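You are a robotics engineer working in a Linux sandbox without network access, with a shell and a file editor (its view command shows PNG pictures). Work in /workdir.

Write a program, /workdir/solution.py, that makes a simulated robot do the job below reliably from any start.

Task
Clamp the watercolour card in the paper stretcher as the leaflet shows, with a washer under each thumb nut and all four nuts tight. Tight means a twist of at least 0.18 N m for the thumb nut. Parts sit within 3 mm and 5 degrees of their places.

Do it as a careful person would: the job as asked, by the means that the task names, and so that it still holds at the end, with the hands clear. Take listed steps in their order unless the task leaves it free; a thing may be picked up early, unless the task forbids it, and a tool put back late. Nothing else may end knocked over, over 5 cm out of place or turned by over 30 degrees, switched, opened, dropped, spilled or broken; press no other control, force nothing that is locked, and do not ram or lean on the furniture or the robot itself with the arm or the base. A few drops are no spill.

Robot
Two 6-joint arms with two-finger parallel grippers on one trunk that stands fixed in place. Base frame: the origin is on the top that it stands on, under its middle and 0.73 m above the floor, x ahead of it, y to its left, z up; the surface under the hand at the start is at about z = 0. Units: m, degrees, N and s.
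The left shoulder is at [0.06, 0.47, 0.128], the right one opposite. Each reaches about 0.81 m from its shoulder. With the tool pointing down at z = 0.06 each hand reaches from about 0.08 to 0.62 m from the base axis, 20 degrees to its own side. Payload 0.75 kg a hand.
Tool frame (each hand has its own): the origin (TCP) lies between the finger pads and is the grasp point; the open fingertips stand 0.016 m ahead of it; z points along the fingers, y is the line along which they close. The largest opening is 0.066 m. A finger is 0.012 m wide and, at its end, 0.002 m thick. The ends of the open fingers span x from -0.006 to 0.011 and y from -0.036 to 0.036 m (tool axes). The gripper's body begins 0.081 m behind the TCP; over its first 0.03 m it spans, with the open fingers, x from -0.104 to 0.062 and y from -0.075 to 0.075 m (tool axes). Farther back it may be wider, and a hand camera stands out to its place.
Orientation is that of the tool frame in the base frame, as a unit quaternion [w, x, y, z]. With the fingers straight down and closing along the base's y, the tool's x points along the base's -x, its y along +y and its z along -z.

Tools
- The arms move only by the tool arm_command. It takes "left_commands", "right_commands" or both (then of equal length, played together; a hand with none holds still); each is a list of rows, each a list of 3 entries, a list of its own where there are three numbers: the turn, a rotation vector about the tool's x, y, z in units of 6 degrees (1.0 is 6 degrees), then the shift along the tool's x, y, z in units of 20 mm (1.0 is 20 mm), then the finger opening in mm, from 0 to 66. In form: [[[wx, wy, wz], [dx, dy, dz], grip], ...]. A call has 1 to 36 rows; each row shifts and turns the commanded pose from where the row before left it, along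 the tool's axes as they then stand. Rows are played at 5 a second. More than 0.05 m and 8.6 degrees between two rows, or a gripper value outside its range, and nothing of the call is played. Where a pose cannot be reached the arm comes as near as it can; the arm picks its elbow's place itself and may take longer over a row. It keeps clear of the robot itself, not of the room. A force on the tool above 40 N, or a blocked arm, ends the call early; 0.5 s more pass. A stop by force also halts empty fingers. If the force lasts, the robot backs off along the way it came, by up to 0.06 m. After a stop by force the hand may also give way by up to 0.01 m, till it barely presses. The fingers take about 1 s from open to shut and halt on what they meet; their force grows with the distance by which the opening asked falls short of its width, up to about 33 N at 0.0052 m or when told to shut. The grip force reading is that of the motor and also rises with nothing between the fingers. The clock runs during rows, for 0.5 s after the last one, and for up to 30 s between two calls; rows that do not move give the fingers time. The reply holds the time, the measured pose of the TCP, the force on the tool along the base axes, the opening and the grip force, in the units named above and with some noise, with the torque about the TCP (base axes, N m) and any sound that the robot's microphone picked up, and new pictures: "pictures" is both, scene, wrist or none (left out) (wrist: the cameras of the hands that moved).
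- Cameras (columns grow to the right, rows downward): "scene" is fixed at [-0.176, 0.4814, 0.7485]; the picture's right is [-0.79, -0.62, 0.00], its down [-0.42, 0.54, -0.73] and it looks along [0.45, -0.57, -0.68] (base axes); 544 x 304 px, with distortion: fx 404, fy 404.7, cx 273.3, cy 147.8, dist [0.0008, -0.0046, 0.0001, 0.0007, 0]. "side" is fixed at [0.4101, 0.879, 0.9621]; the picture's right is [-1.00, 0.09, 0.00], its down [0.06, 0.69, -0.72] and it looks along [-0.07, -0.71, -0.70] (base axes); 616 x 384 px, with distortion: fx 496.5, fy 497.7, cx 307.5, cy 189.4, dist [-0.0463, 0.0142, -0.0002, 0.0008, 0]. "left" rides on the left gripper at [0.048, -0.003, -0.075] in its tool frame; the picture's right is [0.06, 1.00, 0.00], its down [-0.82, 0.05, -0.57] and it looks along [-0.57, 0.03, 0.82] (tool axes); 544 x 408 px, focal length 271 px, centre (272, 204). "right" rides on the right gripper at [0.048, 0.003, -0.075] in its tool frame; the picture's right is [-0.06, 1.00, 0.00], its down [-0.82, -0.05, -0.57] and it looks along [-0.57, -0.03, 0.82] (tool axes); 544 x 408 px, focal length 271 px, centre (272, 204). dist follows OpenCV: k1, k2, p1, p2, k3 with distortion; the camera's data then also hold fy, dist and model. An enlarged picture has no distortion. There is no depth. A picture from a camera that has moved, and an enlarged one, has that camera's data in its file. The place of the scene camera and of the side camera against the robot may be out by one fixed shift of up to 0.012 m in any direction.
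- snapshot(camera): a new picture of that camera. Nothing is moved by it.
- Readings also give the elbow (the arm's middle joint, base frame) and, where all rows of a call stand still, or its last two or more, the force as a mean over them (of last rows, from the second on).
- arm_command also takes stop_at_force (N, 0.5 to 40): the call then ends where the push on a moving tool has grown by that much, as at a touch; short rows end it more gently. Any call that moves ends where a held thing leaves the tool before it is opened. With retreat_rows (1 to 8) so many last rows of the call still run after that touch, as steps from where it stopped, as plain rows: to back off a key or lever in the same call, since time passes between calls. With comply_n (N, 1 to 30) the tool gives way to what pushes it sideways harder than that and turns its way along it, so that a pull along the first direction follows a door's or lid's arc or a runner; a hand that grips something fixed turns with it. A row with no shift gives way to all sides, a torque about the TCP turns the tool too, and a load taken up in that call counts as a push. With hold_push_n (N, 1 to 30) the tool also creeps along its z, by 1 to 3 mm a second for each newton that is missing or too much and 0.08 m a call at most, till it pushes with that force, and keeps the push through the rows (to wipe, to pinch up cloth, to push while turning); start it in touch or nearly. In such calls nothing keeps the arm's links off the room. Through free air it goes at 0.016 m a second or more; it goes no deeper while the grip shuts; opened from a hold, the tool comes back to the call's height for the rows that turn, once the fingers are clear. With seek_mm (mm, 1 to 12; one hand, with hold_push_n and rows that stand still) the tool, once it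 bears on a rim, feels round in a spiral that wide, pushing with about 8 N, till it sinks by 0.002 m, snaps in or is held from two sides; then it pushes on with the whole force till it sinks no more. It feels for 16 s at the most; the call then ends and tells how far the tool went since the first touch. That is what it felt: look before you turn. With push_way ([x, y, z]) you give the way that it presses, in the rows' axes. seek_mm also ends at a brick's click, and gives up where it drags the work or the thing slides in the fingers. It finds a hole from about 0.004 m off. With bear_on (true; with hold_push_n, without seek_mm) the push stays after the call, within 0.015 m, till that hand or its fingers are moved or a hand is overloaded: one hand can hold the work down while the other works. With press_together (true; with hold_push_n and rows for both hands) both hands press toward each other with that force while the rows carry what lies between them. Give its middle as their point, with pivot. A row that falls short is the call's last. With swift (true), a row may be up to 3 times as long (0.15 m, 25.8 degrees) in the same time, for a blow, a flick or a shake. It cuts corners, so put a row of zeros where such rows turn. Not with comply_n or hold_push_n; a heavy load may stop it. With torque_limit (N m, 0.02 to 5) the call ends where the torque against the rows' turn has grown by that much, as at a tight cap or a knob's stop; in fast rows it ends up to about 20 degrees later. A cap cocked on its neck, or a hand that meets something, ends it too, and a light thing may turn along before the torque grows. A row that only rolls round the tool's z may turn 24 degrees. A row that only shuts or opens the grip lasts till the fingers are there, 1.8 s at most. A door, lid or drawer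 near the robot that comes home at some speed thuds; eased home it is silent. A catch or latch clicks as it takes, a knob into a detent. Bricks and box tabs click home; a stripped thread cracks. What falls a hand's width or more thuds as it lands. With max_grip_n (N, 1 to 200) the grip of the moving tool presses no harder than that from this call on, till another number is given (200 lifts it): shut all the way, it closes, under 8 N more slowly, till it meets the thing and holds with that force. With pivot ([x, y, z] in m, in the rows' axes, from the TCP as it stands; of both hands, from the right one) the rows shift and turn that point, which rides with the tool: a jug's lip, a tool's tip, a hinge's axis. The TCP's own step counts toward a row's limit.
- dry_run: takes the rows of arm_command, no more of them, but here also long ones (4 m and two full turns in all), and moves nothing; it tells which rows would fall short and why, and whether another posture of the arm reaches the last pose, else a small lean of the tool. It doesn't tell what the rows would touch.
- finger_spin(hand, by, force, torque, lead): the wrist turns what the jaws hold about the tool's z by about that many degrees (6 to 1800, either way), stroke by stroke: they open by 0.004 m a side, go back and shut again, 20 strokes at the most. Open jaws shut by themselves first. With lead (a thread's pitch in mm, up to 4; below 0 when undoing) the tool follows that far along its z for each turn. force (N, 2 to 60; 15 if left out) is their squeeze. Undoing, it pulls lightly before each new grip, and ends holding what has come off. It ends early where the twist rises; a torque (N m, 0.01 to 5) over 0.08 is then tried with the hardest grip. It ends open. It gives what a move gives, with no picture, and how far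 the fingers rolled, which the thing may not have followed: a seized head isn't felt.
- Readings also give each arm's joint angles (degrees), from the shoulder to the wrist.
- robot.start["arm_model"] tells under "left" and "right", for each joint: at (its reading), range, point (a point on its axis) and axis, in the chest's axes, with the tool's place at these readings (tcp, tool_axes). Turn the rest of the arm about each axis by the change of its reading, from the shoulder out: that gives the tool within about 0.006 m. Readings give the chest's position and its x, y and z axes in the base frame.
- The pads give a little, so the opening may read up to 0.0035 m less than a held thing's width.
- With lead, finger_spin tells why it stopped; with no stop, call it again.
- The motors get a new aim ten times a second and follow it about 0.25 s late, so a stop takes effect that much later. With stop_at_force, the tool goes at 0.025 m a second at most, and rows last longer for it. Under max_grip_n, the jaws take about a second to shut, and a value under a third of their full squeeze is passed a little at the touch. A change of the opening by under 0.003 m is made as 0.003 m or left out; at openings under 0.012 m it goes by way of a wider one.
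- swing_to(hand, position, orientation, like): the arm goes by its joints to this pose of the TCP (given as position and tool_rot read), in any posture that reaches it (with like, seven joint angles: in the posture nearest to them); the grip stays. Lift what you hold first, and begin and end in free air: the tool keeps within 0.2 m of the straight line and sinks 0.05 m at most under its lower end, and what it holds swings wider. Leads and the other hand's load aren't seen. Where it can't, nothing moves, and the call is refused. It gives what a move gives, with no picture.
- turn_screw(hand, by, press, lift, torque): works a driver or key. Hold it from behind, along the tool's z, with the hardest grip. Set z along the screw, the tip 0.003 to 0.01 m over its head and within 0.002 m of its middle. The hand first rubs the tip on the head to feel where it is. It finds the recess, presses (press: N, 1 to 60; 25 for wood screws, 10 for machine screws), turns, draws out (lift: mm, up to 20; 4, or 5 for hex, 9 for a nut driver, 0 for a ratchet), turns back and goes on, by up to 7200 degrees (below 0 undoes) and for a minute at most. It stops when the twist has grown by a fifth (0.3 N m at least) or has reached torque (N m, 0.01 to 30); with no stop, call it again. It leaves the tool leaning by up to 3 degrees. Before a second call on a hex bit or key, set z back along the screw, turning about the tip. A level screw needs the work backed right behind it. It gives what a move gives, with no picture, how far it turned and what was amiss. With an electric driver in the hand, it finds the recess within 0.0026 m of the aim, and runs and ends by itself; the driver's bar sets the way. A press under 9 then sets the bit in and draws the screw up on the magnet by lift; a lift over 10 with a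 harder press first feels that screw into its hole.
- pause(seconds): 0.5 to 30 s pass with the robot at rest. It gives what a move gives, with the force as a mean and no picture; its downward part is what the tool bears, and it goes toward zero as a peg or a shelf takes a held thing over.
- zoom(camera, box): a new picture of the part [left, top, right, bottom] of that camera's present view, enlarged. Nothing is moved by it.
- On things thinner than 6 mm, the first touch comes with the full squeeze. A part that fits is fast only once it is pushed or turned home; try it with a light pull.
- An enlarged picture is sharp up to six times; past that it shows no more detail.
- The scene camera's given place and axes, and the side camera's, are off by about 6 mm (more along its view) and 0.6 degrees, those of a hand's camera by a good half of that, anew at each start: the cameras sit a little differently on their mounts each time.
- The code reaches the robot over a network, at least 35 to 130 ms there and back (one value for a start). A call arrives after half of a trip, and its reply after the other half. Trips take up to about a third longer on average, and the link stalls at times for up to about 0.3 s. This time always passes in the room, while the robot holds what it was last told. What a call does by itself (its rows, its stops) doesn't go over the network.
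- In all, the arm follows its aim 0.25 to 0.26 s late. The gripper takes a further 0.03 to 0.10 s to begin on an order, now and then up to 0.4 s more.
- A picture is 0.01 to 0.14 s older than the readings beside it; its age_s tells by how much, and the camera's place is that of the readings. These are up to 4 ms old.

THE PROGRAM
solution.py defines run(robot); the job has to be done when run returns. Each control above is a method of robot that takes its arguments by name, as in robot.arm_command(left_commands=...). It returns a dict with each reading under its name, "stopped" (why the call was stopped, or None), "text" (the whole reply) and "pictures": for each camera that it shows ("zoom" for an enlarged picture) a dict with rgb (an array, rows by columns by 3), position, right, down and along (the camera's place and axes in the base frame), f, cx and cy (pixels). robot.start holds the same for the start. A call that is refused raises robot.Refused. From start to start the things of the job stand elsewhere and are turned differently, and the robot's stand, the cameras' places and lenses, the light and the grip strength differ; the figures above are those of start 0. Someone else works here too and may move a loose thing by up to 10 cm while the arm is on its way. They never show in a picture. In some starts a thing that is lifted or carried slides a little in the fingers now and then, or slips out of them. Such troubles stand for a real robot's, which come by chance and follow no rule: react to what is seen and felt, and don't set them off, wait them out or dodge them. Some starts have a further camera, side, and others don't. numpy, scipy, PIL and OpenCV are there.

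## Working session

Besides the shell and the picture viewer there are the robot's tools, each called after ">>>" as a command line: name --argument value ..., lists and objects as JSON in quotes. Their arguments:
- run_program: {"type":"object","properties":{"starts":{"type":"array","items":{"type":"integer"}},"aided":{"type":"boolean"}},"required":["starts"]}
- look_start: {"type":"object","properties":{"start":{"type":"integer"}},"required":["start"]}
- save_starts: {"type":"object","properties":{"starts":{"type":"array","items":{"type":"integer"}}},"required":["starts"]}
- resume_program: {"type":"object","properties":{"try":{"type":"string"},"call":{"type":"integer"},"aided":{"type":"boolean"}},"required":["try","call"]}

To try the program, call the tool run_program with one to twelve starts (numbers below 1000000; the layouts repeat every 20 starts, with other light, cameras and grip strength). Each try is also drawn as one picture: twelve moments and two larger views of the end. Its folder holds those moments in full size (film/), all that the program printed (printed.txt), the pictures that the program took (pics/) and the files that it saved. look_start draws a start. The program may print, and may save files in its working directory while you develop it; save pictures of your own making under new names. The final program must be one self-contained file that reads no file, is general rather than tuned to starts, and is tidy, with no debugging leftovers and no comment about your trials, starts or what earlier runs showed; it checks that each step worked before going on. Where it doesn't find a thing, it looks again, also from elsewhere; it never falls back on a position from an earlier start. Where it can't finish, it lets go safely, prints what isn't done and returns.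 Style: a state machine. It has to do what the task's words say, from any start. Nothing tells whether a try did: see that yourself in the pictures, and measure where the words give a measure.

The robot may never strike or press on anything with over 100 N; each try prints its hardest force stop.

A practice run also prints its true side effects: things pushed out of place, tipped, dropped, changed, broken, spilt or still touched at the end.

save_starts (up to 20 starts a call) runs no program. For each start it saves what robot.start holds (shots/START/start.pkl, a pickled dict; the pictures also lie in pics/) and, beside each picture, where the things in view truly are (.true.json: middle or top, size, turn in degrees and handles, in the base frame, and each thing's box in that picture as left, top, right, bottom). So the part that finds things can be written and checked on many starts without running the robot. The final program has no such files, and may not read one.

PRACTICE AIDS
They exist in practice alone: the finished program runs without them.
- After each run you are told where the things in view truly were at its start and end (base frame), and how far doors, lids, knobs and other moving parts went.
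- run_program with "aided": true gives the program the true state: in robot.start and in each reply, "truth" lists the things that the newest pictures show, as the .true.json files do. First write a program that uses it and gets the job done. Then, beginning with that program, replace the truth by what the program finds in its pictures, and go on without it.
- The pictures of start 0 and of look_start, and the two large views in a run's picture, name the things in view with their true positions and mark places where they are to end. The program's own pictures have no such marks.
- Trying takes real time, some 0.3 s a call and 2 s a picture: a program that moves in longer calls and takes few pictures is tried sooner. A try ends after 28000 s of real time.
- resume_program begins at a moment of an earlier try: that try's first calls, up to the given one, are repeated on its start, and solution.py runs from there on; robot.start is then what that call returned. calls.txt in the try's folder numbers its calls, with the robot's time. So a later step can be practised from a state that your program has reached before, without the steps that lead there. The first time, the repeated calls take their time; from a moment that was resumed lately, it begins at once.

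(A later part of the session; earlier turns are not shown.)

```bash
cd /workdir && cat dev/src/00_head.py dev/src/10_geometry.py dev/src/20_shapes.py dev/src/30_vision.py
```

```text
"""Clamp the watercolour card in the paper stretcher."""

from contextlib import suppress
from functools import lru_cache
from itertools import product

import cv2
import numpy as np
from scipy.spatial.transform import Rotation

# Sizes of the kit (m).
SKIN = 0.0003
BOARD_TOP = 0.012
BOARD_HALF = (0.16, 0.41)
BASE_HALF = (0.100, 0.130)
BASE_TOP = 0.036
BASE_THICK = 0.018
RECESS_HALF = (0.077, 0.108)
STUD_RADIUS = 0.003
STUD_HEIGHT = 0.033
LONG_SPAN = 0.226
SHORT_SPAN = 0.164
STUDS = np.array([[x * SHORT_SPAN / 2, y * LONG_SPAN / 2, 0.0] for x in (-1, 1) for y in (-1, 1)])
BAR_WIDTH = 0.026
BAR_THICK = 0.016
BAR_HOLE = 0.0035
BEVEL = 0.00012
LAP_PLAY = 0.0005
CARD_HALF = (0.074, 0.105)
CARD_THICK = 0.002
WASHER_RADIUS = 0.010
WASHER_HOLE = 0.0035
WASHER_THICK = 0.004
NUT_RADIUS = 0.01277
NUT_BOSS = 0.0076
NUT_HOLE = 0.0031
NUT_HEIGHT = 0.016
NUT_HEAD = 0.011
THREAD_LENGTH = 0.006
SEATED = 0.003

# The robot.
GAMMA = 1.35
WAIST_INWARD = 75.5
WAIST_OUTWARD = 60.0
WIDE_OPEN = 0.066
FULL_SQUEEZE = 200
TIP = 0.016
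TIP_SEEN = 0.0172
TIP_WIDTH = 0.010
TIP_MIDDLE = 0.003
FINGER_ROOM = 0.012
HOVER = 0.03
LENS = (0.048, 0.0, -0.075)
HAND_BOXES = (((0.002, 0, -0.002), (0.017, 0.035, 0.018)), ((0, 0, -0.05), (0.033, 0.06, 0.03)),
              ((-0.02, 0, -0.135), (0.088, 0.08, 0.06)))


# ---------------------------------------------------------------- geometry

AHEAD, LEFT, UP = np.eye(3)
DOWNWARD = np.diag([-1.0, 1.0, -1.0])


def unit(v):
    v = np.asarray(v, float)
    return v / max(np.linalg.norm(v), 1e-12)


def turn(vector):
    """Rotation matrix of a rotation vector in radians."""
    return cv2.Rodrigues(np.asarray(vector, float))[0]


def about(axis, degrees):
    return turn(unit(axis) * np.radians(degrees))


def rotvec(matrix):
    sine = np.array([matrix[2, 1] - matrix[1, 2], matrix[0, 2] - matrix[2, 0], matrix[1, 0] - matrix[0, 1]]) / 2
    cosine = (np.trace(matrix) - 1) / 2
    if cosine < -0.9:
        return Rotation.from_matrix(matrix).as_rotvec()
    return unit(sine) * np.arctan2(np.linalg.norm(sine), cosine)


def angle_between(a, b):
    return np.degrees(np.arccos(np.clip(unit(a) @ unit(b), -1, 1)))


def swing(a, b):
    """The least rotation that takes direction a to direction b."""
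    axis = np.cross(a, b)
    if np.linalg.norm(axis) < 1e-9:
        axis = np.cross(a, [0.3, 0.5, 0.8])
    return about(axis, angle_between(a, b))


def leaning(yaw, pitch=0.0, roll=0.0):
    """Axes of a tool that points down, turned by yaw, then tipped toward its camera and to its side."""
    return about(UP, yaw) @ DOWNWARD @ about(LEFT, pitch) @ about(AHEAD, roll)


def pose(position=(0, 0, 0), axes=None):
    matrix = np.eye(4)
    matrix[:3, 3] = position
    if axes is not None:
        matrix[:3, :3] = axes
    return matrix


def inverse(matrix):
    return pose(-matrix[:3, :3].T @ matrix[:3, 3], matrix[:3, :3].T)


def apply(matrix, points):
    return np.asarray(points, float) @ matrix[:3, :3].T + matrix[:3, 3]


def moved(matrix, step):
    """The pose turned about its own origin by step[:3] and shifted by step[3:] (outer axes)."""
    return pose(matrix[:3, 3] + step[3:], turn(step[:3]) @ matrix[:3, :3])


def shifted(matrix, shift):
    return pose(matrix[:3, 3] + shift, matrix[:3, :3])


def difference(a, b):
    """The step for which moved(b, step) is a."""
    return np.r_[rotvec(a[:3, :3] @ b[:3, :3].T), a[:3, 3] - b[:3, 3]]


def between(start, end, stride, degrees):
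    """Poses on the straight way from start (left out) to end, at most a stride and an angle apart."""
    step = difference(end, start)
    count = max(np.linalg.norm(step[3:]) / stride, np.degrees(np.linalg.norm(step[:3])) / degrees)
    return [moved(start, step * share) for share in np.linspace(0, 1, int(count) + 2)[1:]]


def heading(vector):
    return np.degrees(np.arctan2(vector[1], vector[0]))


def levelled(matrix):
    """The pose without its tilt."""
    return pose(matrix[:3, 3], about(UP, heading(matrix[:3, 0])))


def spread(degrees, metres, origin=None, pivot=None):
    """Covariance of a pose at origin that may turn about pivot and may shift."""
    sigma = np.r_[np.radians(np.broadcast_to(degrees, 3)), np.broadcast_to(metres, 3)]
    carry = np.eye(6)
    if pivot is not None:
        carry[3:, :3] = np.cross(np.eye(3), np.asarray(origin) - pivot).T
    return carry @ np.diag(sigma ** 2) @ carry.T


# ---------------------------------------------------------------- shapes of the parts

class Shape:
    """A rigid thing as points on its edges, and as boxes and upright cylinders that hide things.

    Each point carries the normals of the two faces that meet there.
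    """

    def __init__(self, colour):
        self.colour = colour
        self.points = np.zeros((0, 3))
        self.first = np.zeros((0, 3))
        self.second = np.zeros((0, 3))
        self.weights = np.zeros(0)
        self.boxes = []
        self.cylinders = []

    def add(self, points, first, second, weight):
        count = len(points)
        self.points = np.r_[self.points, points]
        self.first = np.r_[self.first, np.broadcast_to(first, (count, 3))]
        self.second = np.r_[self.second, np.broadcast_to(second, (count, 3))]
        self.weights = np.r_[self.weights, [weight] * count]

    def line(self, start, end, first, second, pitch, weight=1.0):
        start, end = np.array(start, float), np.array(end, float)
        count = max(1, round(np.linalg.norm(end - start) / pitch))
        share = (np.arange(count)[:, None] + 0.5) / count
        self.add(start + share * (end - start), first, second, weight)

    def ring(self, centre, radius, facing, count, hole=False, weight=1.0):
        angles = 2 * np.pi * (np.arange(count) + 0.5) / count
        outward = np.c_[np.cos(angles), np.sin(angles), np.zeros(count)]
        self.add(centre + radius * outward, facing * UP, -outward if hole else outward, weight)

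    def prism(self, outline, half_width, pitch, foot=1.0):
        """The edges of an anticlockwise outline in (x, z), drawn out along y."""
        corners = [np.array([x, 0.0, z]) for x, z in outline]
        side = np.array([0.0, 1.0, 0.0])
        for before, here, after in zip(corners[-1:] + corners, corners, corners[1:] + corners[:1]):
            last, face = np.cross(unit(here - before), -side), np.cross(unit(after - here), -side)
            for sign in (-1, 1):
                offset = sign * half_width * side
                self.line(here + offset, after + offset, face, sign * side, pitch,
                          foot if face[2] < -0.5 else 1.0)
            if last @ (after - here) < 0:
                self.line(here - half_width * side, here + half_width * side, last, face,
                          min(pitch, half_width / 4), foot if min(last[2], face[2]) < -0.5 else 1.0)

    def box(self, centre, half):
        self.boxes.append((np.array(centre, float), np.array(half, float)))

    def hides(self, eye, points):
        """Which points lie behind the solid as seen from the eye (all in the shape's frame)."""
        way = points - eye
        way = np.where(np.abs(way) < 1e-9, 1e-9, way)
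        hidden = np.zeros(len(points), bool)
        for centre, half in self.boxes:
            low, high = (centre - half + SKIN - eye) / way, (centre + half - SKIN - eye) / way
            enter, leave = np.minimum(low, high).max(1), np.maximum(low, high).min(1)
            hidden |= (enter < leave) & (enter < 1) & (leave > 0)
        for x, y, radius, bottom, top, _ in self.cylinders:
            start = eye[:2] - (x, y)
            square = (way[:, :2] ** 2).sum(1)
            middle = -(way[:, :2] @ start) / square
            room = middle ** 2 - (start @ start - (radius - SKIN) ** 2) / square
            half = np.sqrt(np.maximum(room, 0))
            low, high = (bottom + SKIN - eye[2]) / way[:, 2], (top - SKIN - eye[2]) / way[:, 2]
            enter = np.maximum(middle - half, np.minimum(low, high))
            leave = np.minimum(middle + half, np.maximum(low, high))
            hidden |= (room > 0) & (enter < leave) & (enter < 1) & (leave > 0)
        return hidden

    def edges(self, eye):
        """The edge points that the eye sees: place, direction, way into the face, and kind."""
        sight = eye - self.points
        sight /= np.linalg.norm(sight, axis=1)[:, None]
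        one, two = (self.first * sight).sum(1), (self.second * sight).sum(1)
        inward = -np.where((one > two)[:, None], self.second, self.first)
        crease = np.minimum(one, two) > 0.03
        keep = np.maximum(one, two) > 0.1
        found = [self.points, np.cross(self.first, self.second), inward, crease, self.weights]
        found = [part[keep] for part in found]
        for x, y, radius, bottom, top, outlined in self.cylinders:
            flat = np.r_[eye[:2] - (x, y), 0.0]
            if not outlined or np.linalg.norm(flat) < 1.5 * radius:
                continue
            count = max(2, round((top - bottom) / 0.002))
            heights = bottom + (top - bottom) * (np.arange(count) + 0.5) / count
            for sign in (-1, 1):
                out = turn(sign * UP * np.arccos(radius / np.linalg.norm(flat))) @ unit(flat)
                extra = [np.array([x, y, 0.0]) + radius * out + heights[:, None] * UP,
                         np.tile(UP, (count, 1)), np.tile(-out, (count, 1)),
                         np.zeros(count, bool), np.ones(count)]
                found = [np.concatenate(pair) for pair in zip(found, extra)]
        found[3] = found[3] | self.hides(eye, 2 * (found[0] - 0.001 * found[2]) - eye)
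        seen = ~self.hides(eye, found[0])
        return [part[seen] for part in found]


def slab_shape(half, top, bottom, colour, pitch, foot=0.3):
    shape = Shape(colour)
    shape.prism([(-half[0], bottom), (half[0], bottom), (half[0], top), (-half[0], top)], half[1], pitch, foot)
    shape.box([0, 0, (top + bottom) / 2], [half[0], half[1], (top - bottom) / 2])
    return shape


def base_shape():
    """Origin in the middle of the top face, the long side along y."""
    shape = slab_shape(BASE_HALF, 0.0, -BASE_THICK, "wood", 0.005)
    shape.boxes = []
    shape.box([0, 0, -BASE_THICK / 2 - CARD_THICK], [*BASE_HALF, BASE_THICK / 2 - CARD_THICK])
    for x, y, _ in STUDS:
        shape.cylinders.append((x, y, STUD_RADIUS, 0.0, STUD_HEIGHT, False))
    return shape


def bar_shape(span, colour, tabs):
    """Origin in the middle, the holes along x; tabs is +1 with the end tabs flush on top, else -1."""
    end, step, half = span / 2 + BAR_WIDTH / 2, span / 2 - BAR_WIDTH / 2 - LAP_PLAY, BAR_THICK / 2
    outline = [(-end, -half), (end, -half), (end, 0), (step, 0), (step, half),
               (-step, half), (-step, 0), (-end, 0)]
    if tabs > 0:
        outline = [(-x, -z) for x, z in outline]
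    shape = Shape(colour)
    shape.prism(outline, BAR_WIDTH / 2 - BEVEL, 0.005, 0.4)
    shape.box([0, 0, 0], [step, BAR_WIDTH / 2, half])
    shape.box([0, 0, tabs * half / 2], [end, BAR_WIDTH / 2, half / 2])
    for x in (-span / 2, span / 2):
        for facing in (-1, 1):
            centre = np.array([x, 0, (tabs + facing) * half / 2])
            shape.ring(centre, BAR_HOLE, facing, 14, hole=True)
    return shape


def nut_shape():
    """Origin in the middle of its height, the boss downward."""
    shape = Shape("brass")
    top, neck = NUT_HEIGHT / 2, NUT_HEIGHT / 2 - NUT_HEAD
    shape.ring(top * UP, NUT_RADIUS, 1, 48)
    shape.ring(neck * UP, NUT_RADIUS, -1, 48, weight=0.7)
    shape.ring(-top * UP, NUT_BOSS, -1, 28, weight=0.7)
    shape.ring(top * UP, NUT_HOLE, 1, 20, hole=True)
    shape.ring(-top * UP, NUT_HOLE, -1, 20, hole=True)
    shape.cylinders = [(0, 0, NUT_RADIUS, neck, top, True), (0, 0, NUT_BOSS, -top, neck, True)]
    return shape


def washer_shape():
    shape = Shape("dark")
    half = WASHER_THICK / 2
    for facing in (-1, 1):
        shape.ring(facing * half * UP, WASHER_RADIUS, facing, 48)
        shape.ring(facing * half * UP, WASHER_HOLE, facing, 20, hole=True, weight=0.5)
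    shape.cylinders = [(0, 0, WASHER_RADIUS, -half, half, True)]
    return shape


def finger_edges(gap, side):
    """In the tool's frame: the two corners of a fingertip, and the ways its outline runs back from them."""
    near, far = np.array([0.0083, side * gap / 2, TIP_SEEN]), np.array([-0.0017, side * gap / 2, TIP_SEEN])
    return near, far, np.array([0.2, side * 0.44, -1.0]), np.array([-0.36, side * 0.1, -1.0])


def fingers_shape(gap):
    shape = Shape("black")
    for side in (-1, 1):
        near, far, back, inner = finger_edges(gap, side)
        corner = near + side * 0.00146 * LEFT
        pad = unit([0, -side, -0.1])
        shape.line(near, far, pad, UP, 0.0005)
        shape.line(corner, corner + 0.02 * back, unit([1, 0, 0.2]), unit([0, side, 0.44]), 0.001)
        shape.line(far, far + 0.045 * inner, pad, unit([-1, 0, 0.36]), 0.002)
    return shape


def hand_shape():
    """Fingertips, fingers and body of a nearly shut hand, as far as they hide things."""
    shape = Shape("black")
    for centre, half in HAND_BOXES:
        shape.box(centre, half)
    return shape


@lru_cache(64)
def hand_cloud(gap):
    """Points all over the gripper in the tool's frame, and how much room each stands for."""
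    points, pads = [], []
    for depth in (0, 0.002, 0.005, 0.009, 0.014, 0.02, 0.028, 0.038, 0.05, 0.065, 0.08):
        for x in np.linspace(-0.002 - 0.36 * depth, 0.0085 + 0.3 * depth, 4):
            for y in (0.1 * depth, 0.002 + 0.44 * depth):
                points += [(x, side * (gap / 2 + y), TIP - depth) for side in (-1, 1)]
                pads += [0.06 * depth] * 2
    for z in (-0.081, -0.111):
        for x in np.linspace(-0.104, 0.062, 10):
            for y in np.linspace(-0.075, 0.075, 9):
                points.append((x, y, z))
                pads.append(0.007)
    return np.array(points), np.array(pads)


# ---------------------------------------------------------------- pictures

def ramp(value, low, high):
    return np.clip((value - low) / (high - low), 0, 1)


def white_gains(rgb):
    """Channel gains that make the bright, nearly neutral pixels of a picture grey."""
    pixels = rgb[::3, ::3].reshape(-1, 3).astype(float) + 2
    tint = np.log(pixels[:, ::2] / pixels[:, 1:2])
    pale = (np.abs(tint).max(1) < 0.2) & (pixels[:, 1] > 130) & (pixels.max(1) < 245)
    if pale.sum() < 300:
        return None
    red, blue = np.exp(-np.median(tint[pale], 0))
    return np.array([red, 1.0, blue])


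class View:
    """A picture with its camera's pose, and a likelihood map for each colour of the kit."""

    def __init__(self, picture, gains, camera=None):
        rgb = np.asarray(picture["rgb"])
        self.focal = np.array([picture["f"], picture.get("fy", picture["f"])], float)
        self.centre = np.array([picture["cx"], picture["cy"]], float) - 0.5
        if picture.get("dist") is not None:
            lens = np.array([[self.focal[0], 0, self.centre[0]], [0, self.focal[1], self.centre[1]], [0, 0, 1]])
            rgb = cv2.undistort(rgb, lens, np.asarray(picture["dist"], float))
        self.camera = picture_pose(picture) if camera is None else camera
        self.glare = ramp(rgb.max(2).astype(np.float32), 235, 250)
        self.image = cv2.GaussianBlur(rgb.astype(np.float32), (0, 0), 0.6) * gains.astype(np.float32)
        self.height, self.width = rgb.shape[:2]
        self.blind = np.zeros((self.height, self.width), np.uint8)
        self.maps = {}

    def likely(self, colour):
        if colour not in self.maps:
            self.maps[colour] = self.colour_map(colour).astype(np.float32)
        return self.maps[colour]

    def colour_map(self, colour):
        soft = cv2.GaussianBlur(self.image, (0, 0), 0.7) + 5
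        level = soft.max(2)
        red, blue = np.log(soft[..., 0] / soft[..., 1]), np.log(soft[..., 2] / soft[..., 1])
        if colour == "green":
            return ramp(-red - blue, 0.17, 0.33) * ramp(-red, 0.1, 0.25)
        if colour == "red":
            return ramp(red + 0.4 * blue, 0.25, 0.42)
        if colour == "wood":
            return ramp(red - blue, 0.14, 0.3) * ramp(red + 0.4 * blue, 0.42, 0.25)
        if colour == "brass":
            return ramp(-blue, 0.35, 0.7) * ramp(red, 0.65, 0.5)
        if colour == "board":
            return ramp(blue - red, 0.04, 0.11) * ramp(-red - blue, 0.33, 0.17)
        if colour == "white":
            neutral = ramp(np.abs(red - blue), 0.25, 0.15) * ramp(blue - red, 0.13, 0.07) * ramp(level, 60, 100)
            return np.maximum(neutral, self.glare * ramp(red - blue, 0.2, 0.1))
        if colour == "dark":
            return ramp(np.log(level) + 2.5 * np.minimum(np.hypot(red, blue), 0.25), 5.6, 3.0)
        if colour == "black":
            return ramp(level, 90, 55)
        return np.ones_like(level)

    def sides(self, colour, lines):
        """Along lines of pixels: how likely the colour is just before and just after each of them."""
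        inside = self.sample(self.likely(colour), lines)
        before, after = (inside[:, :-6] + inside[:, 1:-5]) / 2, (inside[:, 5:-1] + inside[:, 6:]) / 2
        if colour == "dark":
            return ramp(before, 0.15, 0.3), ramp(before - after, 0.06, 0.01)
        if colour == "brass":
            return np.maximum(before, self.sample(self.glare, lines[:, :-6])), after
        return before, after

    def project(self, points):
        local = apply(inverse(self.camera), points)
        return self.centre + self.focal * local[..., :2] / np.maximum(local[..., 2:], 1e-3)

    def ray(self, pixels):
        flat = (np.asarray(pixels, float) - self.centre) / self.focal
        return np.concatenate([flat, np.ones_like(flat[..., :1])], -1) @ self.camera[:3, :3].T

    def on_plane(self, pixels, height):
        rays = self.ray(pixels)
        return self.camera[:3, 3] + rays * (height - self.camera[2, 3]) / np.minimum(rays[..., 2:], -1e-3)

    def shows(self, pixels, margin=3):
        inside = ((pixels >= margin) & (pixels <= (self.width - 1 - margin, self.height - 1 - margin))).all(-1)
        spots = np.where(inside[..., None], np.round(pixels), 0).astype(int)
        return inside & (self.blind[spots[..., 1], spots[..., 0]] == 0)

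    def sample(self, plane, pixels):
        pixels = np.clip(pixels, -1e4, 1e4).astype(np.float32)
        return cv2.remap(plane, pixels[..., 0], pixels[..., 1], cv2.INTER_LINEAR,
                         borderMode=cv2.BORDER_REPLICATE)


def picture_pose(picture):
    axes = np.array([picture["right"], picture["down"], picture["along"]], float).T
    return pose(picture["position"], Rotation.from_matrix(axes).as_matrix())


class Trace:
    """The edges that a view offers near the outline of a shape: a few candidates for each point."""

    CANDIDATES = 3

    def __init__(self, view, shape, offset, origin, reach, others):
        self.view = view
        eye, place = view.camera[:3, 3], origin @ offset
        points, along, inward, crease, weights = shape.edges(apply(inverse(place), eye))
        world = apply(place, points)
        pixels = view.project(world)
        keep = view.shows(pixels) & (apply(inverse(view.camera), world)[:, 2] > 0.01)
        for other, other_place in others:
            back = inverse(other_place)
            keep &= ~other.hides(apply(back, eye), apply(back, world))
        self.points, self.weights = apply(offset, points[keep]), weights[keep]
        if not keep.any():
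            return
        pixels, crease = pixels[keep], crease[keep]
        tangent = view.project(apply(place, points[keep] + 1e-4 * along[keep])) - pixels
        tangent /= np.linalg.norm(tangent, axis=1)[:, None] + 1e-12
        normal = tangent[:, ::-1] * (1, -1)
        into = view.project(apply(place, points[keep] + 1e-4 * inward[keep])) - pixels
        normal *= np.where((into * normal).sum(1) > 0, -1, 1)[:, None]
        steps = np.arange(-reach - 3, reach + 4)
        lines = pixels[:, None] + steps[None, :, None] * normal[:, None]
        profile = sum(view.sample(view.image, lines + side * tangent[:, None]) for side in (-1, 0, 1)) / 3
        before, after = view.sides(shape.colour, lines)
        contrast = (np.linalg.norm(profile[:, 4:-2] - profile[:, 2:-4], axis=2)
                    / (np.linalg.norm(profile[:, 3:-3], axis=2) + 40))
        light = profile ** GAMMA
        slope = np.linalg.norm(light[:, 4:-2] - light[:, 2:-4], axis=2)
        score = np.sqrt(np.minimum(contrast, 0.3) / 0.3) * ramp(contrast, 0.015, 0.04) * before
        score *= np.where(crease[:, None], 0.6 + 0.4 * after, 1 - 0.85 * after)
        score *= view.shows(lines[:, 3:-3], 1)
        peak = (slope[:, 1:-1] >= slope[:, :-2]) & (slope[:, 1:-1] > slope[:, 2:])
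        score = score[:, 1:-1] * peak
        best = np.argsort(-score, 1)[:, :self.CANDIDATES]
        left, middle, right = (np.take_along_axis(slope, best + k, 1) for k in range(3))
        fine = np.clip(0.5 * (left - right) / np.minimum(left - 2 * middle + right, -1e-6), -0.5, 0.5)
        self.normal = normal
        self.scores = np.take_along_axis(score, best, 1)
        self.targets = (pixels * normal).sum(1)[:, None] + best + 1 - reach + fine

    def match(self, place, width):
        """For each point: the miss in pixels, how much it counts, and its change with the pose."""
        view = self.view
        world = apply(place, self.points)
        local = apply(inverse(view.camera), world)
        depth = np.maximum(local[:, 2], 1e-3)
        pixels = view.centre + view.focal * local[:, :2] / depth[:, None]
        misses = self.targets - (pixels * self.normal).sum(1)[:, None]
        trust = self.scores * np.exp(-0.5 * (misses / width) ** 2)
        best = trust.argmax(1)[:, None]
        scaled = self.normal * view.focal / depth[:, None]
        pull = np.c_[scaled, -(scaled * local[:, :2]).sum(1) / depth] @ view.camera[:3, :3].T
        slopes = np.c_[np.cross(world - place[:3, 3], pull), pull]
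        return (np.take_along_axis(misses, best, 1)[:, 0],
                np.take_along_axis(trust, best, 1)[:, 0] * self.weights, slopes)


class Fit:
    """The pose of a shape that brings its edges onto those of some views, given a guess and its spread.

    Others are shapes that stand in the way; riders are fixed to the shape, and their edges count too.
    Support is the share of the edges that were found; weakest is that share in the worst direction.
    """

    POINTS_ALIKE = 8.0

    def __init__(self, views, shape, guess, covariance, reaches=(10, 5, 3), others=(), riders=()):
        self.place, self.support, self.weakest, self.count = guess, 0.0, 0.0, 0
        self.information = np.zeros((6, 6))
        prior, pieces = np.linalg.inv(covariance), [(shape, np.eye(4)), *riders]
        for reach in reaches:
            placed = [(piece, self.place @ offset) for piece, offset in pieces]
            traces = [Trace(view, *piece, self.place, reach, [*others, *placed[:index], *placed[index + 1:]])
                      for view in views for index, piece in enumerate(pieces)]
            traces = [trace for trace in traces if len(trace.points)]
            self.count = sum(len(trace.points) for trace in traces)
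            if self.count < 6:
                self.support = self.weakest = 0.0
                break
            for width in np.array([0.6, 0.45, 0.3, 0.25]) * reach:
                misses, trust, slopes = self.match(traces, width)
                weights = trust / (self.POINTS_ALIKE * (0.4 * max(width, 0.8)) ** 2)
                self.information = slopes.T @ (slopes * weights[:, None])
                pull = slopes.T @ (weights * misses) + prior @ difference(guess, self.place)
                self.place = moved(self.place, np.linalg.solve(self.information + prior, pull))
            weights = np.concatenate([trace.weights for trace in traces])
            met = np.minimum(2 * self.match(traces, 0.9)[1], weights)
            offered, found = (slopes[:, 3:].T @ (slopes[:, 3:] * share[:, None]) for share in (weights, met))
            self.support = met.sum() / weights.sum()
            self.weakest = np.linalg.eigvals(np.linalg.solve(offered + 1e4 * np.eye(3), found)).real.min()
        self.covariance = np.linalg.inv(self.information + prior)

    def match(self, traces, width):
        return [np.concatenate(part) for part in zip(*(trace.match(self.place, width) for trace in traces))]


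def overlap(view, shape, place, others=()):
    """How well the shape's silhouette and its colour cover each other near its outline, from 0 to 1."""
    pixels = view.project(apply(place, shape.points))
    margin = 0.004 * view.focal[0] / np.linalg.norm(place[:3, 3] - view.camera[:3, 3]) + 2
    low = np.maximum(pixels.min(0) - margin, 0)
    high = np.minimum(pixels.max(0) + margin, (view.width, view.height))
    if (high - low).min() < 4:
        return 0.0
    step = max(1.0, np.sqrt(np.prod(high - low) / 4000))
    grid = np.stack(np.meshgrid(*(np.arange(a, b, step) for a, b in zip(low, high))), -1)
    eye = view.camera[:3, 3]
    rays = view.ray(grid.reshape(-1, 2))

    def covered(solid, at, ends):
        return solid.hides(apply(inverse(at), eye), apply(inverse(at), ends)).reshape(grid.shape[:2])

    inside = covered(shape, place, eye + 2 * rays)
    counted = (cv2.distanceTransform(np.uint8(~inside), cv2.DIST_L2, 3) <= margin / step + 0.5) & view.shows(grid)
    for other, other_place in others:
        counted &= ~covered(other, other_place, view.on_plane(grid.reshape(-1, 2), place[2, 3]))
    colour = view.sample(view.likely(shape.colour), grid)
    if shape.colour == "brass":
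        colour = np.maximum(colour, inside * view.sample(view.glare, grid))
    return float(np.minimum(inside, colour)[counted].sum() / (np.maximum(inside, colour)[counted].sum() + 1))


def slide_onto(view, shape, place, reach):
    """The pose shifted across the line of sight to where the shape's outline meets its colour best."""
    points, _, inward, crease, _ = shape.edges(apply(inverse(place), view.camera[:3, 3]))
    pixels = view.project(apply(place, points))
    keep = ~crease & (np.abs(pixels - view.centre) < view.centre + reach).all(1)
    if keep.sum() < 6:
        return place
    pixels = pixels[keep]
    into = view.project(apply(place, points[keep] + 1e-4 * inward[keep])) - pixels
    into *= 4 / (np.linalg.norm(into, axis=1)[:, None] + 1e-12)
    plane = cv2.GaussianBlur(view.likely(shape.colour), (0, 0), 2.5)
    grid = np.arange(-reach, reach + 1, 3)
    shifts = np.stack(np.meshgrid(grid, grid), -1).reshape(-1, 2)
    spots = pixels[None] + shifts[:, None]
    gain = (view.sample(plane, spots + into) - view.sample(plane, spots - into)) * view.shows(spots)
    best = shifts[(gain.sum(1) - 0.002 * len(pixels) * np.linalg.norm(shifts, axis=1) / 3).argmax()]
    depth = np.median(apply(inverse(view.camera), apply(place, points[keep]))[:, 2])
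    return shifted(place, view.camera[:3, :2] @ (best * depth / view.focal))
```

```bash
cd /workdir && cat dev/src/40_kinematics.py dev/src/50_arm.py dev/src/55_room.py
```

```text
# ---------------------------------------------------------------- kinematics and calibration

class Chain:
    """Closed-form kinematics of a waist, two links and a spherical wrist, without any errors."""

    def __init__(self, model, chest):
        points = np.array(model["point"], float)
        self.shoulder = points[1] + chest
        self.upper = np.linalg.norm(points[3] - points[1])
        self.fore = np.linalg.norm(points[5] - points[3])
        self.hand = np.linalg.norm(model["tcp"] - points[5])
        self.side = np.sign(self.shoulder[1])
        waist = sorted([-self.side * WAIST_INWARD, self.side * WAIST_OUTWARD])
        self.limits = np.radians([waist, (-60, 79), (10, 150), (-130, 130), (14, 124), (-172, 172)])

    def frames(self, joints):
        """The axes of the upper arm, the forearm, the wrist and the tool."""
        upper = turn(joints[0] * UP) @ turn(joints[1] * LEFT)
        fore = upper @ turn(joints[2] * LEFT)
        wrist = fore @ turn(joints[3] * UP) @ turn(joints[4] * LEFT)
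        return upper, fore, wrist, wrist @ turn(joints[5] * UP)

    def forward(self, joints):
        upper, fore, _, tool = self.frames(joints)
        return pose(self.shoulder + self.upper * upper[:, 2] + self.fore * fore[:, 2] + self.hand * tool[:, 2], tool)

    def solve(self, tool):
        """The joints for a pose or a stack of poses, elbow up; past its reach, those of a straight arm."""
        x, y, z = (tool[..., :3, 3] - self.hand * tool[..., :3, 2] - self.shoulder).T
        waist = np.arctan2(y, x)
        bend = np.arccos(np.minimum(1, (x * x + y * y + z * z - self.upper ** 2 - self.fore ** 2)
                                    / (2 * self.upper * self.fore)))
        lift = np.arctan2(np.hypot(x, y), z) - np.arctan2(self.fore * np.sin(bend), self.upper + self.fore * np.cos(bend))
        x, y, z = np.moveaxis(tool[..., :3, :3].T, 1, 0)
        x, y = np.cos(waist) * x + np.sin(waist) * y, np.cos(waist) * y - np.sin(waist) * x
        x, z = np.cos(lift + bend) * x - np.sin(lift + bend) * z, np.cos(lift + bend) * z + np.sin(lift + bend) * x
        return np.array([waist, lift, bend, np.arctan2(y[2], x[2]), np.arccos(np.clip(z[2], -1, 1)),
                         np.arctan2(z[1], -z[0])]).T

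    def room(self, joints):
        """How many degrees the joints stay from their nearest limit."""
        return np.degrees(np.minimum(joints - self.limits[:, 0], self.limits[:, 1] - joints).min(-1))

    def strain(self, joints):
        """How awkward a posture is: a nearly straight elbow, a joint near its limit, a twisted wrist."""
        _, _, elbow, twist, _, roll = np.degrees(joints).T
        room = self.room(joints)
        return np.where(room < 1, np.inf, np.interp(elbow, (10, 35, 45), (34, 4, 0)) + 0.6 * np.maximum(0, 10 - room)
                        + 0.03 * np.abs(twist) + 0.02 * np.abs(roll))

    def levers(self, joints):
        """The lever of the hand's weight about each joint."""
        upper, fore, wrist, _ = self.frames(joints)
        hand = 0.5 * self.hand * np.array([-wrist[1, 2], wrist[0, 2], 0])
        elbow = hand @ upper[:, 1] + self.fore * np.sin(joints[1] + joints[2])
        return np.array([0, elbow + self.upper * np.sin(joints[1]), elbow, hand @ fore[:, 2], hand @ wrist[:, 1], 0])


class Calibration:
    """Where hand and camera truly are, learned from sightings of the stretcher's base and of the fingers.

    The unknowns are the joints' offsets, their sag, the arm's mounting and the camera's mounting.
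    """

    SIGMA = np.r_[np.radians([1.5, 1, 1, 3, 2, 3]), np.radians([0.01, 0.3, 0.3, 2, 2, 0.01]),
                  np.radians([0.4, 0.4, 3]), 0.02, 0.02, 0.004, np.radians([0.5] * 3), [0.004] * 3]

    def __init__(self, chain, lens):
        self.chain, self.lens = chain, lens
        self.errors = np.zeros(len(self.SIGMA))
        self.covariance = np.diag(self.SIGMA ** 2)

    def mounting(self, errors):
        return moved(pose(self.chain.shoulder), errors[12:18]) @ pose(-self.chain.shoulder)

    def eye(self, errors=None):
        """The camera's pose in the tool's frame."""
        return moved(self.lens, (self.errors if errors is None else errors)[18:])

    def tool(self, joints, errors=None):
        errors = self.errors if errors is None else errors
        bent = joints + errors[:6] + errors[6:12] * self.chain.levers(joints)
        return self.mounting(errors) @ self.chain.forward(bent)

    def joints(self, tool):
        bent = self.chain.solve(inverse(self.mounting(self.errors)) @ tool) - self.errors[:6]
        return bent - self.errors[6:12] * self.chain.levers(bent)

    def expected(self, joints, place, errors):
        """A thing's pose before the camera; with no joints, its place is given in the tool's frame."""
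        holder = np.eye(4) if joints is None else self.tool(joints, errors)
        return inverse(holder @ self.eye(errors)) @ place

    def slopes(self, joints, place):
        here = self.expected(joints, place, self.errors)
        return np.array([difference(self.expected(joints, place, self.errors + step), here) / 1e-6
                         for step in 1e-6 * np.eye(len(self.errors))]).T

    def doubt(self, joints, place):
        """The covariance with which a thing in a known place shows, in that place's outer axes."""
        back = np.kron(np.eye(2), place[:3, :3] @ self.expected(joints, place, self.errors)[:3, :3].T)
        slopes = back @ self.slopes(joints, place)
        return slopes @ self.covariance @ slopes.T

    def sighting(self, joints, place, camera, fit):
        """The fit of a thing whose place is known, as seen from the camera, with its weight."""
        into = np.kron(np.eye(2), camera[:3, :3].T)
        noise = into @ np.linalg.inv(fit.information + np.eye(6)) @ into.T + spread(0.05, 0.0002)
        return joints, place, inverse(camera) @ fit.place, np.linalg.inv(noise)

    def learn(self, sightings):
        """Solves for the errors. Sightings that disagree count less; the newest is believed at first."""
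        slopes = [self.slopes(joints, place) for joints, place, _, _ in sightings]
        for believed in (len(sightings) - 1, None, None, None):
            normal, pull = np.diag(self.SIGMA ** -2), -self.errors / self.SIGMA ** 2
            for index, (slope, (joints, place, seen, weight)) in enumerate(zip(slopes, sightings)):
                miss = difference(seen, self.expected(joints, place, self.errors))
                weighted = slope.T @ weight / (1 if index == believed else 1 + miss @ weight @ miss / 12)
                normal, pull = normal + weighted @ slope, pull + weighted @ miss
            self.covariance = np.linalg.inv(normal)
            self.errors = self.errors + self.covariance @ pull

    def miss(self, sighting):
        """How far a sighting is from what is expected, in standard deviations."""
        joints, place, seen, weight = sighting
        miss = difference(seen, self.expected(joints, place, self.errors))
        return np.sqrt(miss @ weight @ miss / 6)


# ---------------------------------------------------------------- an arm

class Trouble(Exception):
    """A step did not go as planned."""


class Arm:
    """One arm with its fingers and its camera. All poses here are true ones, after calibration.

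    The joints are soft and have friction, so each is commanded ahead of where it should stand:
    by its droop under gravity, and by half its dead band in the way it is going.
    """

    BAND = np.radians([0.27, 0.6, 0.42, 0.1, 0.17, 0.3])
    DROOP = np.radians([0, -2.4, -2.1, 0, 0, 0])
    STRIDE = np.radians([3.5, 3.5, 4, 6, 6, 7])

    def __init__(self, robot, name):
        self.robot, self.name = robot, name
        start = robot.start
        picture = start["pictures"][name]
        self.chain = Chain(start["arm_model"][name], start["chest position"])
        self.calibration = Calibration(self.chain, inverse(self.reading(start)) @ picture_pose(picture))
        self.gains = white_gains(picture["rgb"])
        self.opening = WIDE_OPEN
        self.command, self.anchored = None, False
        self.bias, self.way = np.zeros(6), np.zeros(6)
        self.sightings = []
        self.part = self.grip = self.width = None
        self.note(start)
        self.frame = self.view()

    def reading(self, reply):
        w, x, y, z = reply[self.name + "_tool_rot"]
        return pose(reply[self.name + "_position"], Rotation.from_quat([x, y, z, w]).as_matrix())

    def note(self, reply):
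        """Takes in a reply; the camera's pose is finer than the other readings."""
        self.reply = reply
        self.picture = (reply.get("pictures") or {}).get(self.name)
        read = self.reading(reply)
        if self.picture is not None:
            read = picture_pose(self.picture) @ inverse(self.calibration.lens)
        self.joints = self.chain.solve(read)
        self.gap = reply[self.name + "_finger_gap"]
        self.force = np.array(reply[self.name + "_force"], float)
        self.torque = np.array(reply[self.name + "_ft_torque"], float)

    @property
    def tool(self):
        return self.calibration.tool(self.joints)

    def solids(self):
        """The hand and the forearm as boxes, for the other arm to keep clear of."""
        fore = self.chain.frames(self.joints)[1]
        middle = apply(self.tool, -self.chain.hand * UP) - fore[:, 2] * self.chain.fore / 2
        return hand_solids(self.tool) + [solid(pose(middle, fore), (0, 0, self.chain.fore / 2 + 0.04), 0.05)]

    def solve(self, tool, room=0.0):
        """The joints for a pose, or None where it is out of reach."""
        joints = self.calibration.joints(tool)
        return joints if self.chain.room(joints) >= room else None

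    def strain(self, tools):
        """How awkward each of a stack of poses is; inf where it is out of reach."""
        errors = self.calibration.errors
        return self.chain.strain(self.chain.solve(inverse(self.calibration.mounting(errors)) @ tools) - errors[:6])

    def reach(self, tool):
        joints = self.solve(tool, -1.0)
        if joints is None:
            raise Trouble(f"the {self.name} arm cannot reach that far")
        return joints

    def effort(self, joints):
        """How far it is to these joints, in degrees of the slowest one."""
        return np.degrees(np.abs((joints - self.joints) * self.STRIDE[0] / self.STRIDE).max())

    def droop(self, joints):
        return self.DROOP * self.chain.levers(joints) + self.bias

    def anchor(self):
        """Gives the arm an absolute command where it stands, so that rows can count from it."""
        self.command, self.way = self.joints + self.droop(self.joints), np.zeros(6)
        self.anchored = True
        aim = self.chain.forward(self.command)
        x, y, z, w = Rotation.from_matrix(aim[:3, :3]).as_quat().tolist()
        self.note(self.robot.swing_to(hand=self.name, position=aim[:3, 3].tolist(), orientation=[w, x, y, z],
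                                      like=list(self.reply[self.name + "_joint angles"])))

    def row(self, start, end):
        step = inverse(start) @ end
        return [(np.degrees(rotvec(step[:3, :3])) / 6).tolist(), (step[:3, 3] / 0.02).tolist(),
                1000 * float(np.clip(self.opening, 0, WIDE_OPEN))]

    def send(self, aims, look=False, **options):
        """Sends commanded poses as rows. Returns why the arm stopped early, or None."""
        rows = [self.row(*pair) for pair in zip(aims, aims[1:])]
        for first in range(0, len(rows), 36):
            pictures = {"pictures": "wrist"} if look and first + 36 >= len(rows) else {}
            self.note(self.robot.arm_command(**{self.name + "_commands": rows[first:first + 36]},
                                             **pictures, **options))
            cause = self.reply["stopped"] or ("out of reach" if "out of reach" in self.reply["text"] else None)
            if cause:
                self.command, self.way = self.joints + self.droop(self.joints), np.zeros(6)
                self.anchored = False
                if self.part and "left the tool" in cause:
                    self.lose()
                return cause
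        return None

    def lose(self):
        """Takes note that the held part has slipped out, and lies somewhere below."""
        self.part.place = levelled(self.tool @ self.grip)
        self.part.place[2, 3] = 0.025
        self.part = None

    def play(self, commands, rest=1, **options):
        """Goes through joint commands, and rests for some rows."""
        aims = [self.chain.forward(self.command)]
        for command in commands:
            aims += between(aims[-1], self.chain.forward(command), 0.045, 8.3)
            self.command = command
        return self.send(aims + aims[-1:] * rest, **options)

    def roll(self, degrees, stride, rest=0, **options):
        """Sets the fingers, then turns the last joint alone."""
        angles = np.linspace(0, degrees, int(abs(degrees) / stride) + 2)
        start = self.chain.forward(self.command)
        self.command = self.command + np.radians([0, 0, 0, 0, 0, degrees])
        return self.send([start @ pose(axes=about(UP, angle)) for angle in [0, *angles] + [degrees] * rest], **options)

    def telling(self, change):
        """The part of a change of the joints that moves the tool; a nearly straight elbow hardly does."""
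        here = self.chain.forward(self.joints)
        slopes = np.array([difference(self.chain.forward(self.joints + step), here) / 1e-6
                           for step in 1e-6 * np.eye(6)]) * (0.1, 0.1, 0.1, 1, 1, 1)
        normal = slopes @ slopes.T
        return np.linalg.solve(normal + 0.02 ** 2 * np.eye(6), normal @ change)

    def follow(self, path, free=True, **options):
        """Takes the joints along a path; in free air, the miss at its end corrects the droop."""
        commands, last = [], self.joints
        for joints in path:
            self.way = np.where(np.abs(joints - last) > np.radians(0.04), np.sign(joints - last), self.way)
            last = joints
            commands.append(joints + self.droop(joints) + self.BAND * self.way)
        cause = self.play(commands, **options)
        if free and not cause:
            self.bias += 0.5 * self.telling(last - self.joints)
        return cause

    def steps(self, start, end):
        count = int(np.abs((end - start) / self.STRIDE).max()) + 1
        return [start + (end - start) * share for share in np.linspace(0, 1, count + 1)[1:]]

    def glide(self, *targets, stride=0.015, **options):
        """Moves the tool along straight lines."""
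        tools = [tool for pair in zip((self.tool, *targets), targets) for tool in between(*pair, stride, 5)]
        cause = self.follow([self.reach(tool) for tool in tools], **options)
        if cause:
            raise Trouble(f"the {self.name} arm was stopped: {cause}")

    def rise(self, shift, **options):
        """Draws the hand up and away. At the end of its reach, the shoulder alone lifts it."""
        if not self.anchored:
            self.anchor()
        goal = self.solve(shifted(self.tool, shift))
        if goal is None:
            goal = self.joints - 2 * np.linalg.norm(shift) * np.eye(6)[1]
        cause = self.follow(np.linspace(self.joints, goal, 4)[1:], **options)
        if cause:
            raise Trouble(f"the {self.name} arm was stopped: {cause}")

    def miss(self, target, marks):
        """How far the worst of some points of the tool is from its place: sideways, and in height."""
        off = apply(target, marks) - apply(self.tool, marks)
        return np.hypot(off[:, 0], off[:, 1]).max(), np.abs(off[:, 2]).max()

    def settle(self, target, marks, sideways=0.0007, height=0.002, tries=6):
        """Nudges the tool until those points of it are in their places."""
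        goal = self.reach(target)
        for attempt in range(tries):
            if np.all(np.divide(self.miss(target, marks), (sideways, height)) < 1 + 0.12 * attempt):
                return
            self.follow([self.joints + self.telling(goal - self.joints)], look=True)

    def relax(self, **options):
        """Puts the commands in the middle of the dead bands, where the joints do not creep."""
        self.way = np.zeros(6)
        self.play([self.joints + self.droop(self.joints)], **options)

    def set_fingers(self, opening, squeeze=FULL_SQUEEZE, **options):
        """Opens or shuts the fingers where the hand stands."""
        self.opening = opening
        return self.play([], rest=2, max_grip_n=squeeze, **options)

    def shot(self):
        """The newest picture with the joints and the opening that go with it."""
        if self.picture is None:
            self.play([], look=True)
        return self.picture, self.joints, self.gap

    def view(self, shot=None):
        """A picture with the camera's true pose and the fingers masked out."""
        picture, joints, gap = shot or self.shot()
        tool = self.calibration.tool(joints)
        view = View(picture, self.gains, tool @ self.calibration.eye())
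        for side in (-1, 1):
            near, far, back, inner = finger_edges(gap - 0.002, side)
            near, outward = near + (0.001, 0, 0.0007), side * 0.3 * LEFT
            corners = [near, near + side * 0.002 * LEFT, near + 0.028 * back, near + 0.028 * back + outward,
                       far + 0.075 * inner + outward, far + 0.075 * inner, far]
            cv2.fillPoly(view.blind, [view.project(apply(tool, corners)).astype(np.int32)], 1)
        return view

    def sees(self, tool, points):
        """Which points the camera would show past the open fingers with the tool in this pose."""
        local = apply(inverse(tool @ self.calibration.eye()), points)
        return self.frame.shows(self.frame.project(apply(self.frame.camera, local)), 8)

    def aimed(self, axes, point, row, distance):
        """The tool's pose with these axes whose camera has the point on a row of its picture."""
        eye = self.calibration.eye()
        ray = eye[:3, :3] @ unit([0, row, 1])
        return pose(point - axes @ (eye[:3, 3] + distance * ray), axes)


# ---------------------------------------------------------------- what stands in the way

def solid(place, half, radius=0.0):
    """A box whose upright edges are rounded off by a radius, which adds to its size."""
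    return inverse(place), np.array(half, float), radius


def clearance(solids, points, pads=0.0):
    """The least distance from the points to the solids; below zero where they overlap."""
    back, half, radius = (np.array(part) for part in zip(*solids))
    x, y, z = (np.abs(back[:, :3, :3] @ points.T + back[:, :3, 3:]) - half[..., None]).transpose(1, 0, 2)
    flat = np.sqrt(np.maximum(x, 0) ** 2 + np.maximum(y, 0) ** 2) + np.minimum(np.maximum(x, y), 0) - radius[:, None]
    outside = np.sqrt(np.maximum(flat, 0) ** 2 + np.maximum(z, 0) ** 2)
    return (outside + np.minimum(np.maximum(flat, z), 0) - pads).min()


def hand_solids(tool):
    return [solid(tool @ pose(centre), half) for centre, half in HAND_BOXES]


def surroundings(base, shoulders):
    """Table, board and cleats, the robot's own posts, and the zones past the board's edges that the hands keep out of."""
    floor = base @ pose(-BASE_TOP * UP)
    return [solid(floor @ pose(-0.1 * UP), (2, 2, 0.1)),
            solid(floor, (*BOARD_HALF, BOARD_TOP)),
            solid(floor, (BASE_HALF[0] + 0.012, 0.021, BASE_TOP - 0.01)),
            solid(floor, (0.021, BASE_HALF[1] + 0.012, BASE_TOP - 0.01)),
            solid(floor @ pose((BOARD_HALF[0] + 0.02, 0, 0), about(LEFT, 35)) @ pose(0.1 * AHEAD), (0.1, 2, 0.4)),
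            solid(floor @ pose(-(BOARD_HALF[1] + 0.27) * LEFT), (2, 0.1, 1)),
            solid(floor @ pose((BOARD_HALF[1] + 0.35) * LEFT), (BOARD_HALF[0], 0.3, 0.095)),
            solid(np.eye(4), (0, 0, 1), 0.06),
            *(solid(pose(shoulder), (0, 0, 0.1), 0.09) for shoulder in shoulders)]


def base_solids(base):
    return [solid(base @ pose(-BASE_TOP * UP), (*BASE_HALF, BASE_TOP)),
            *(solid(base @ pose(stud), (0, 0, STUD_HEIGHT), STUD_RADIUS) for stud in STUDS)]
```

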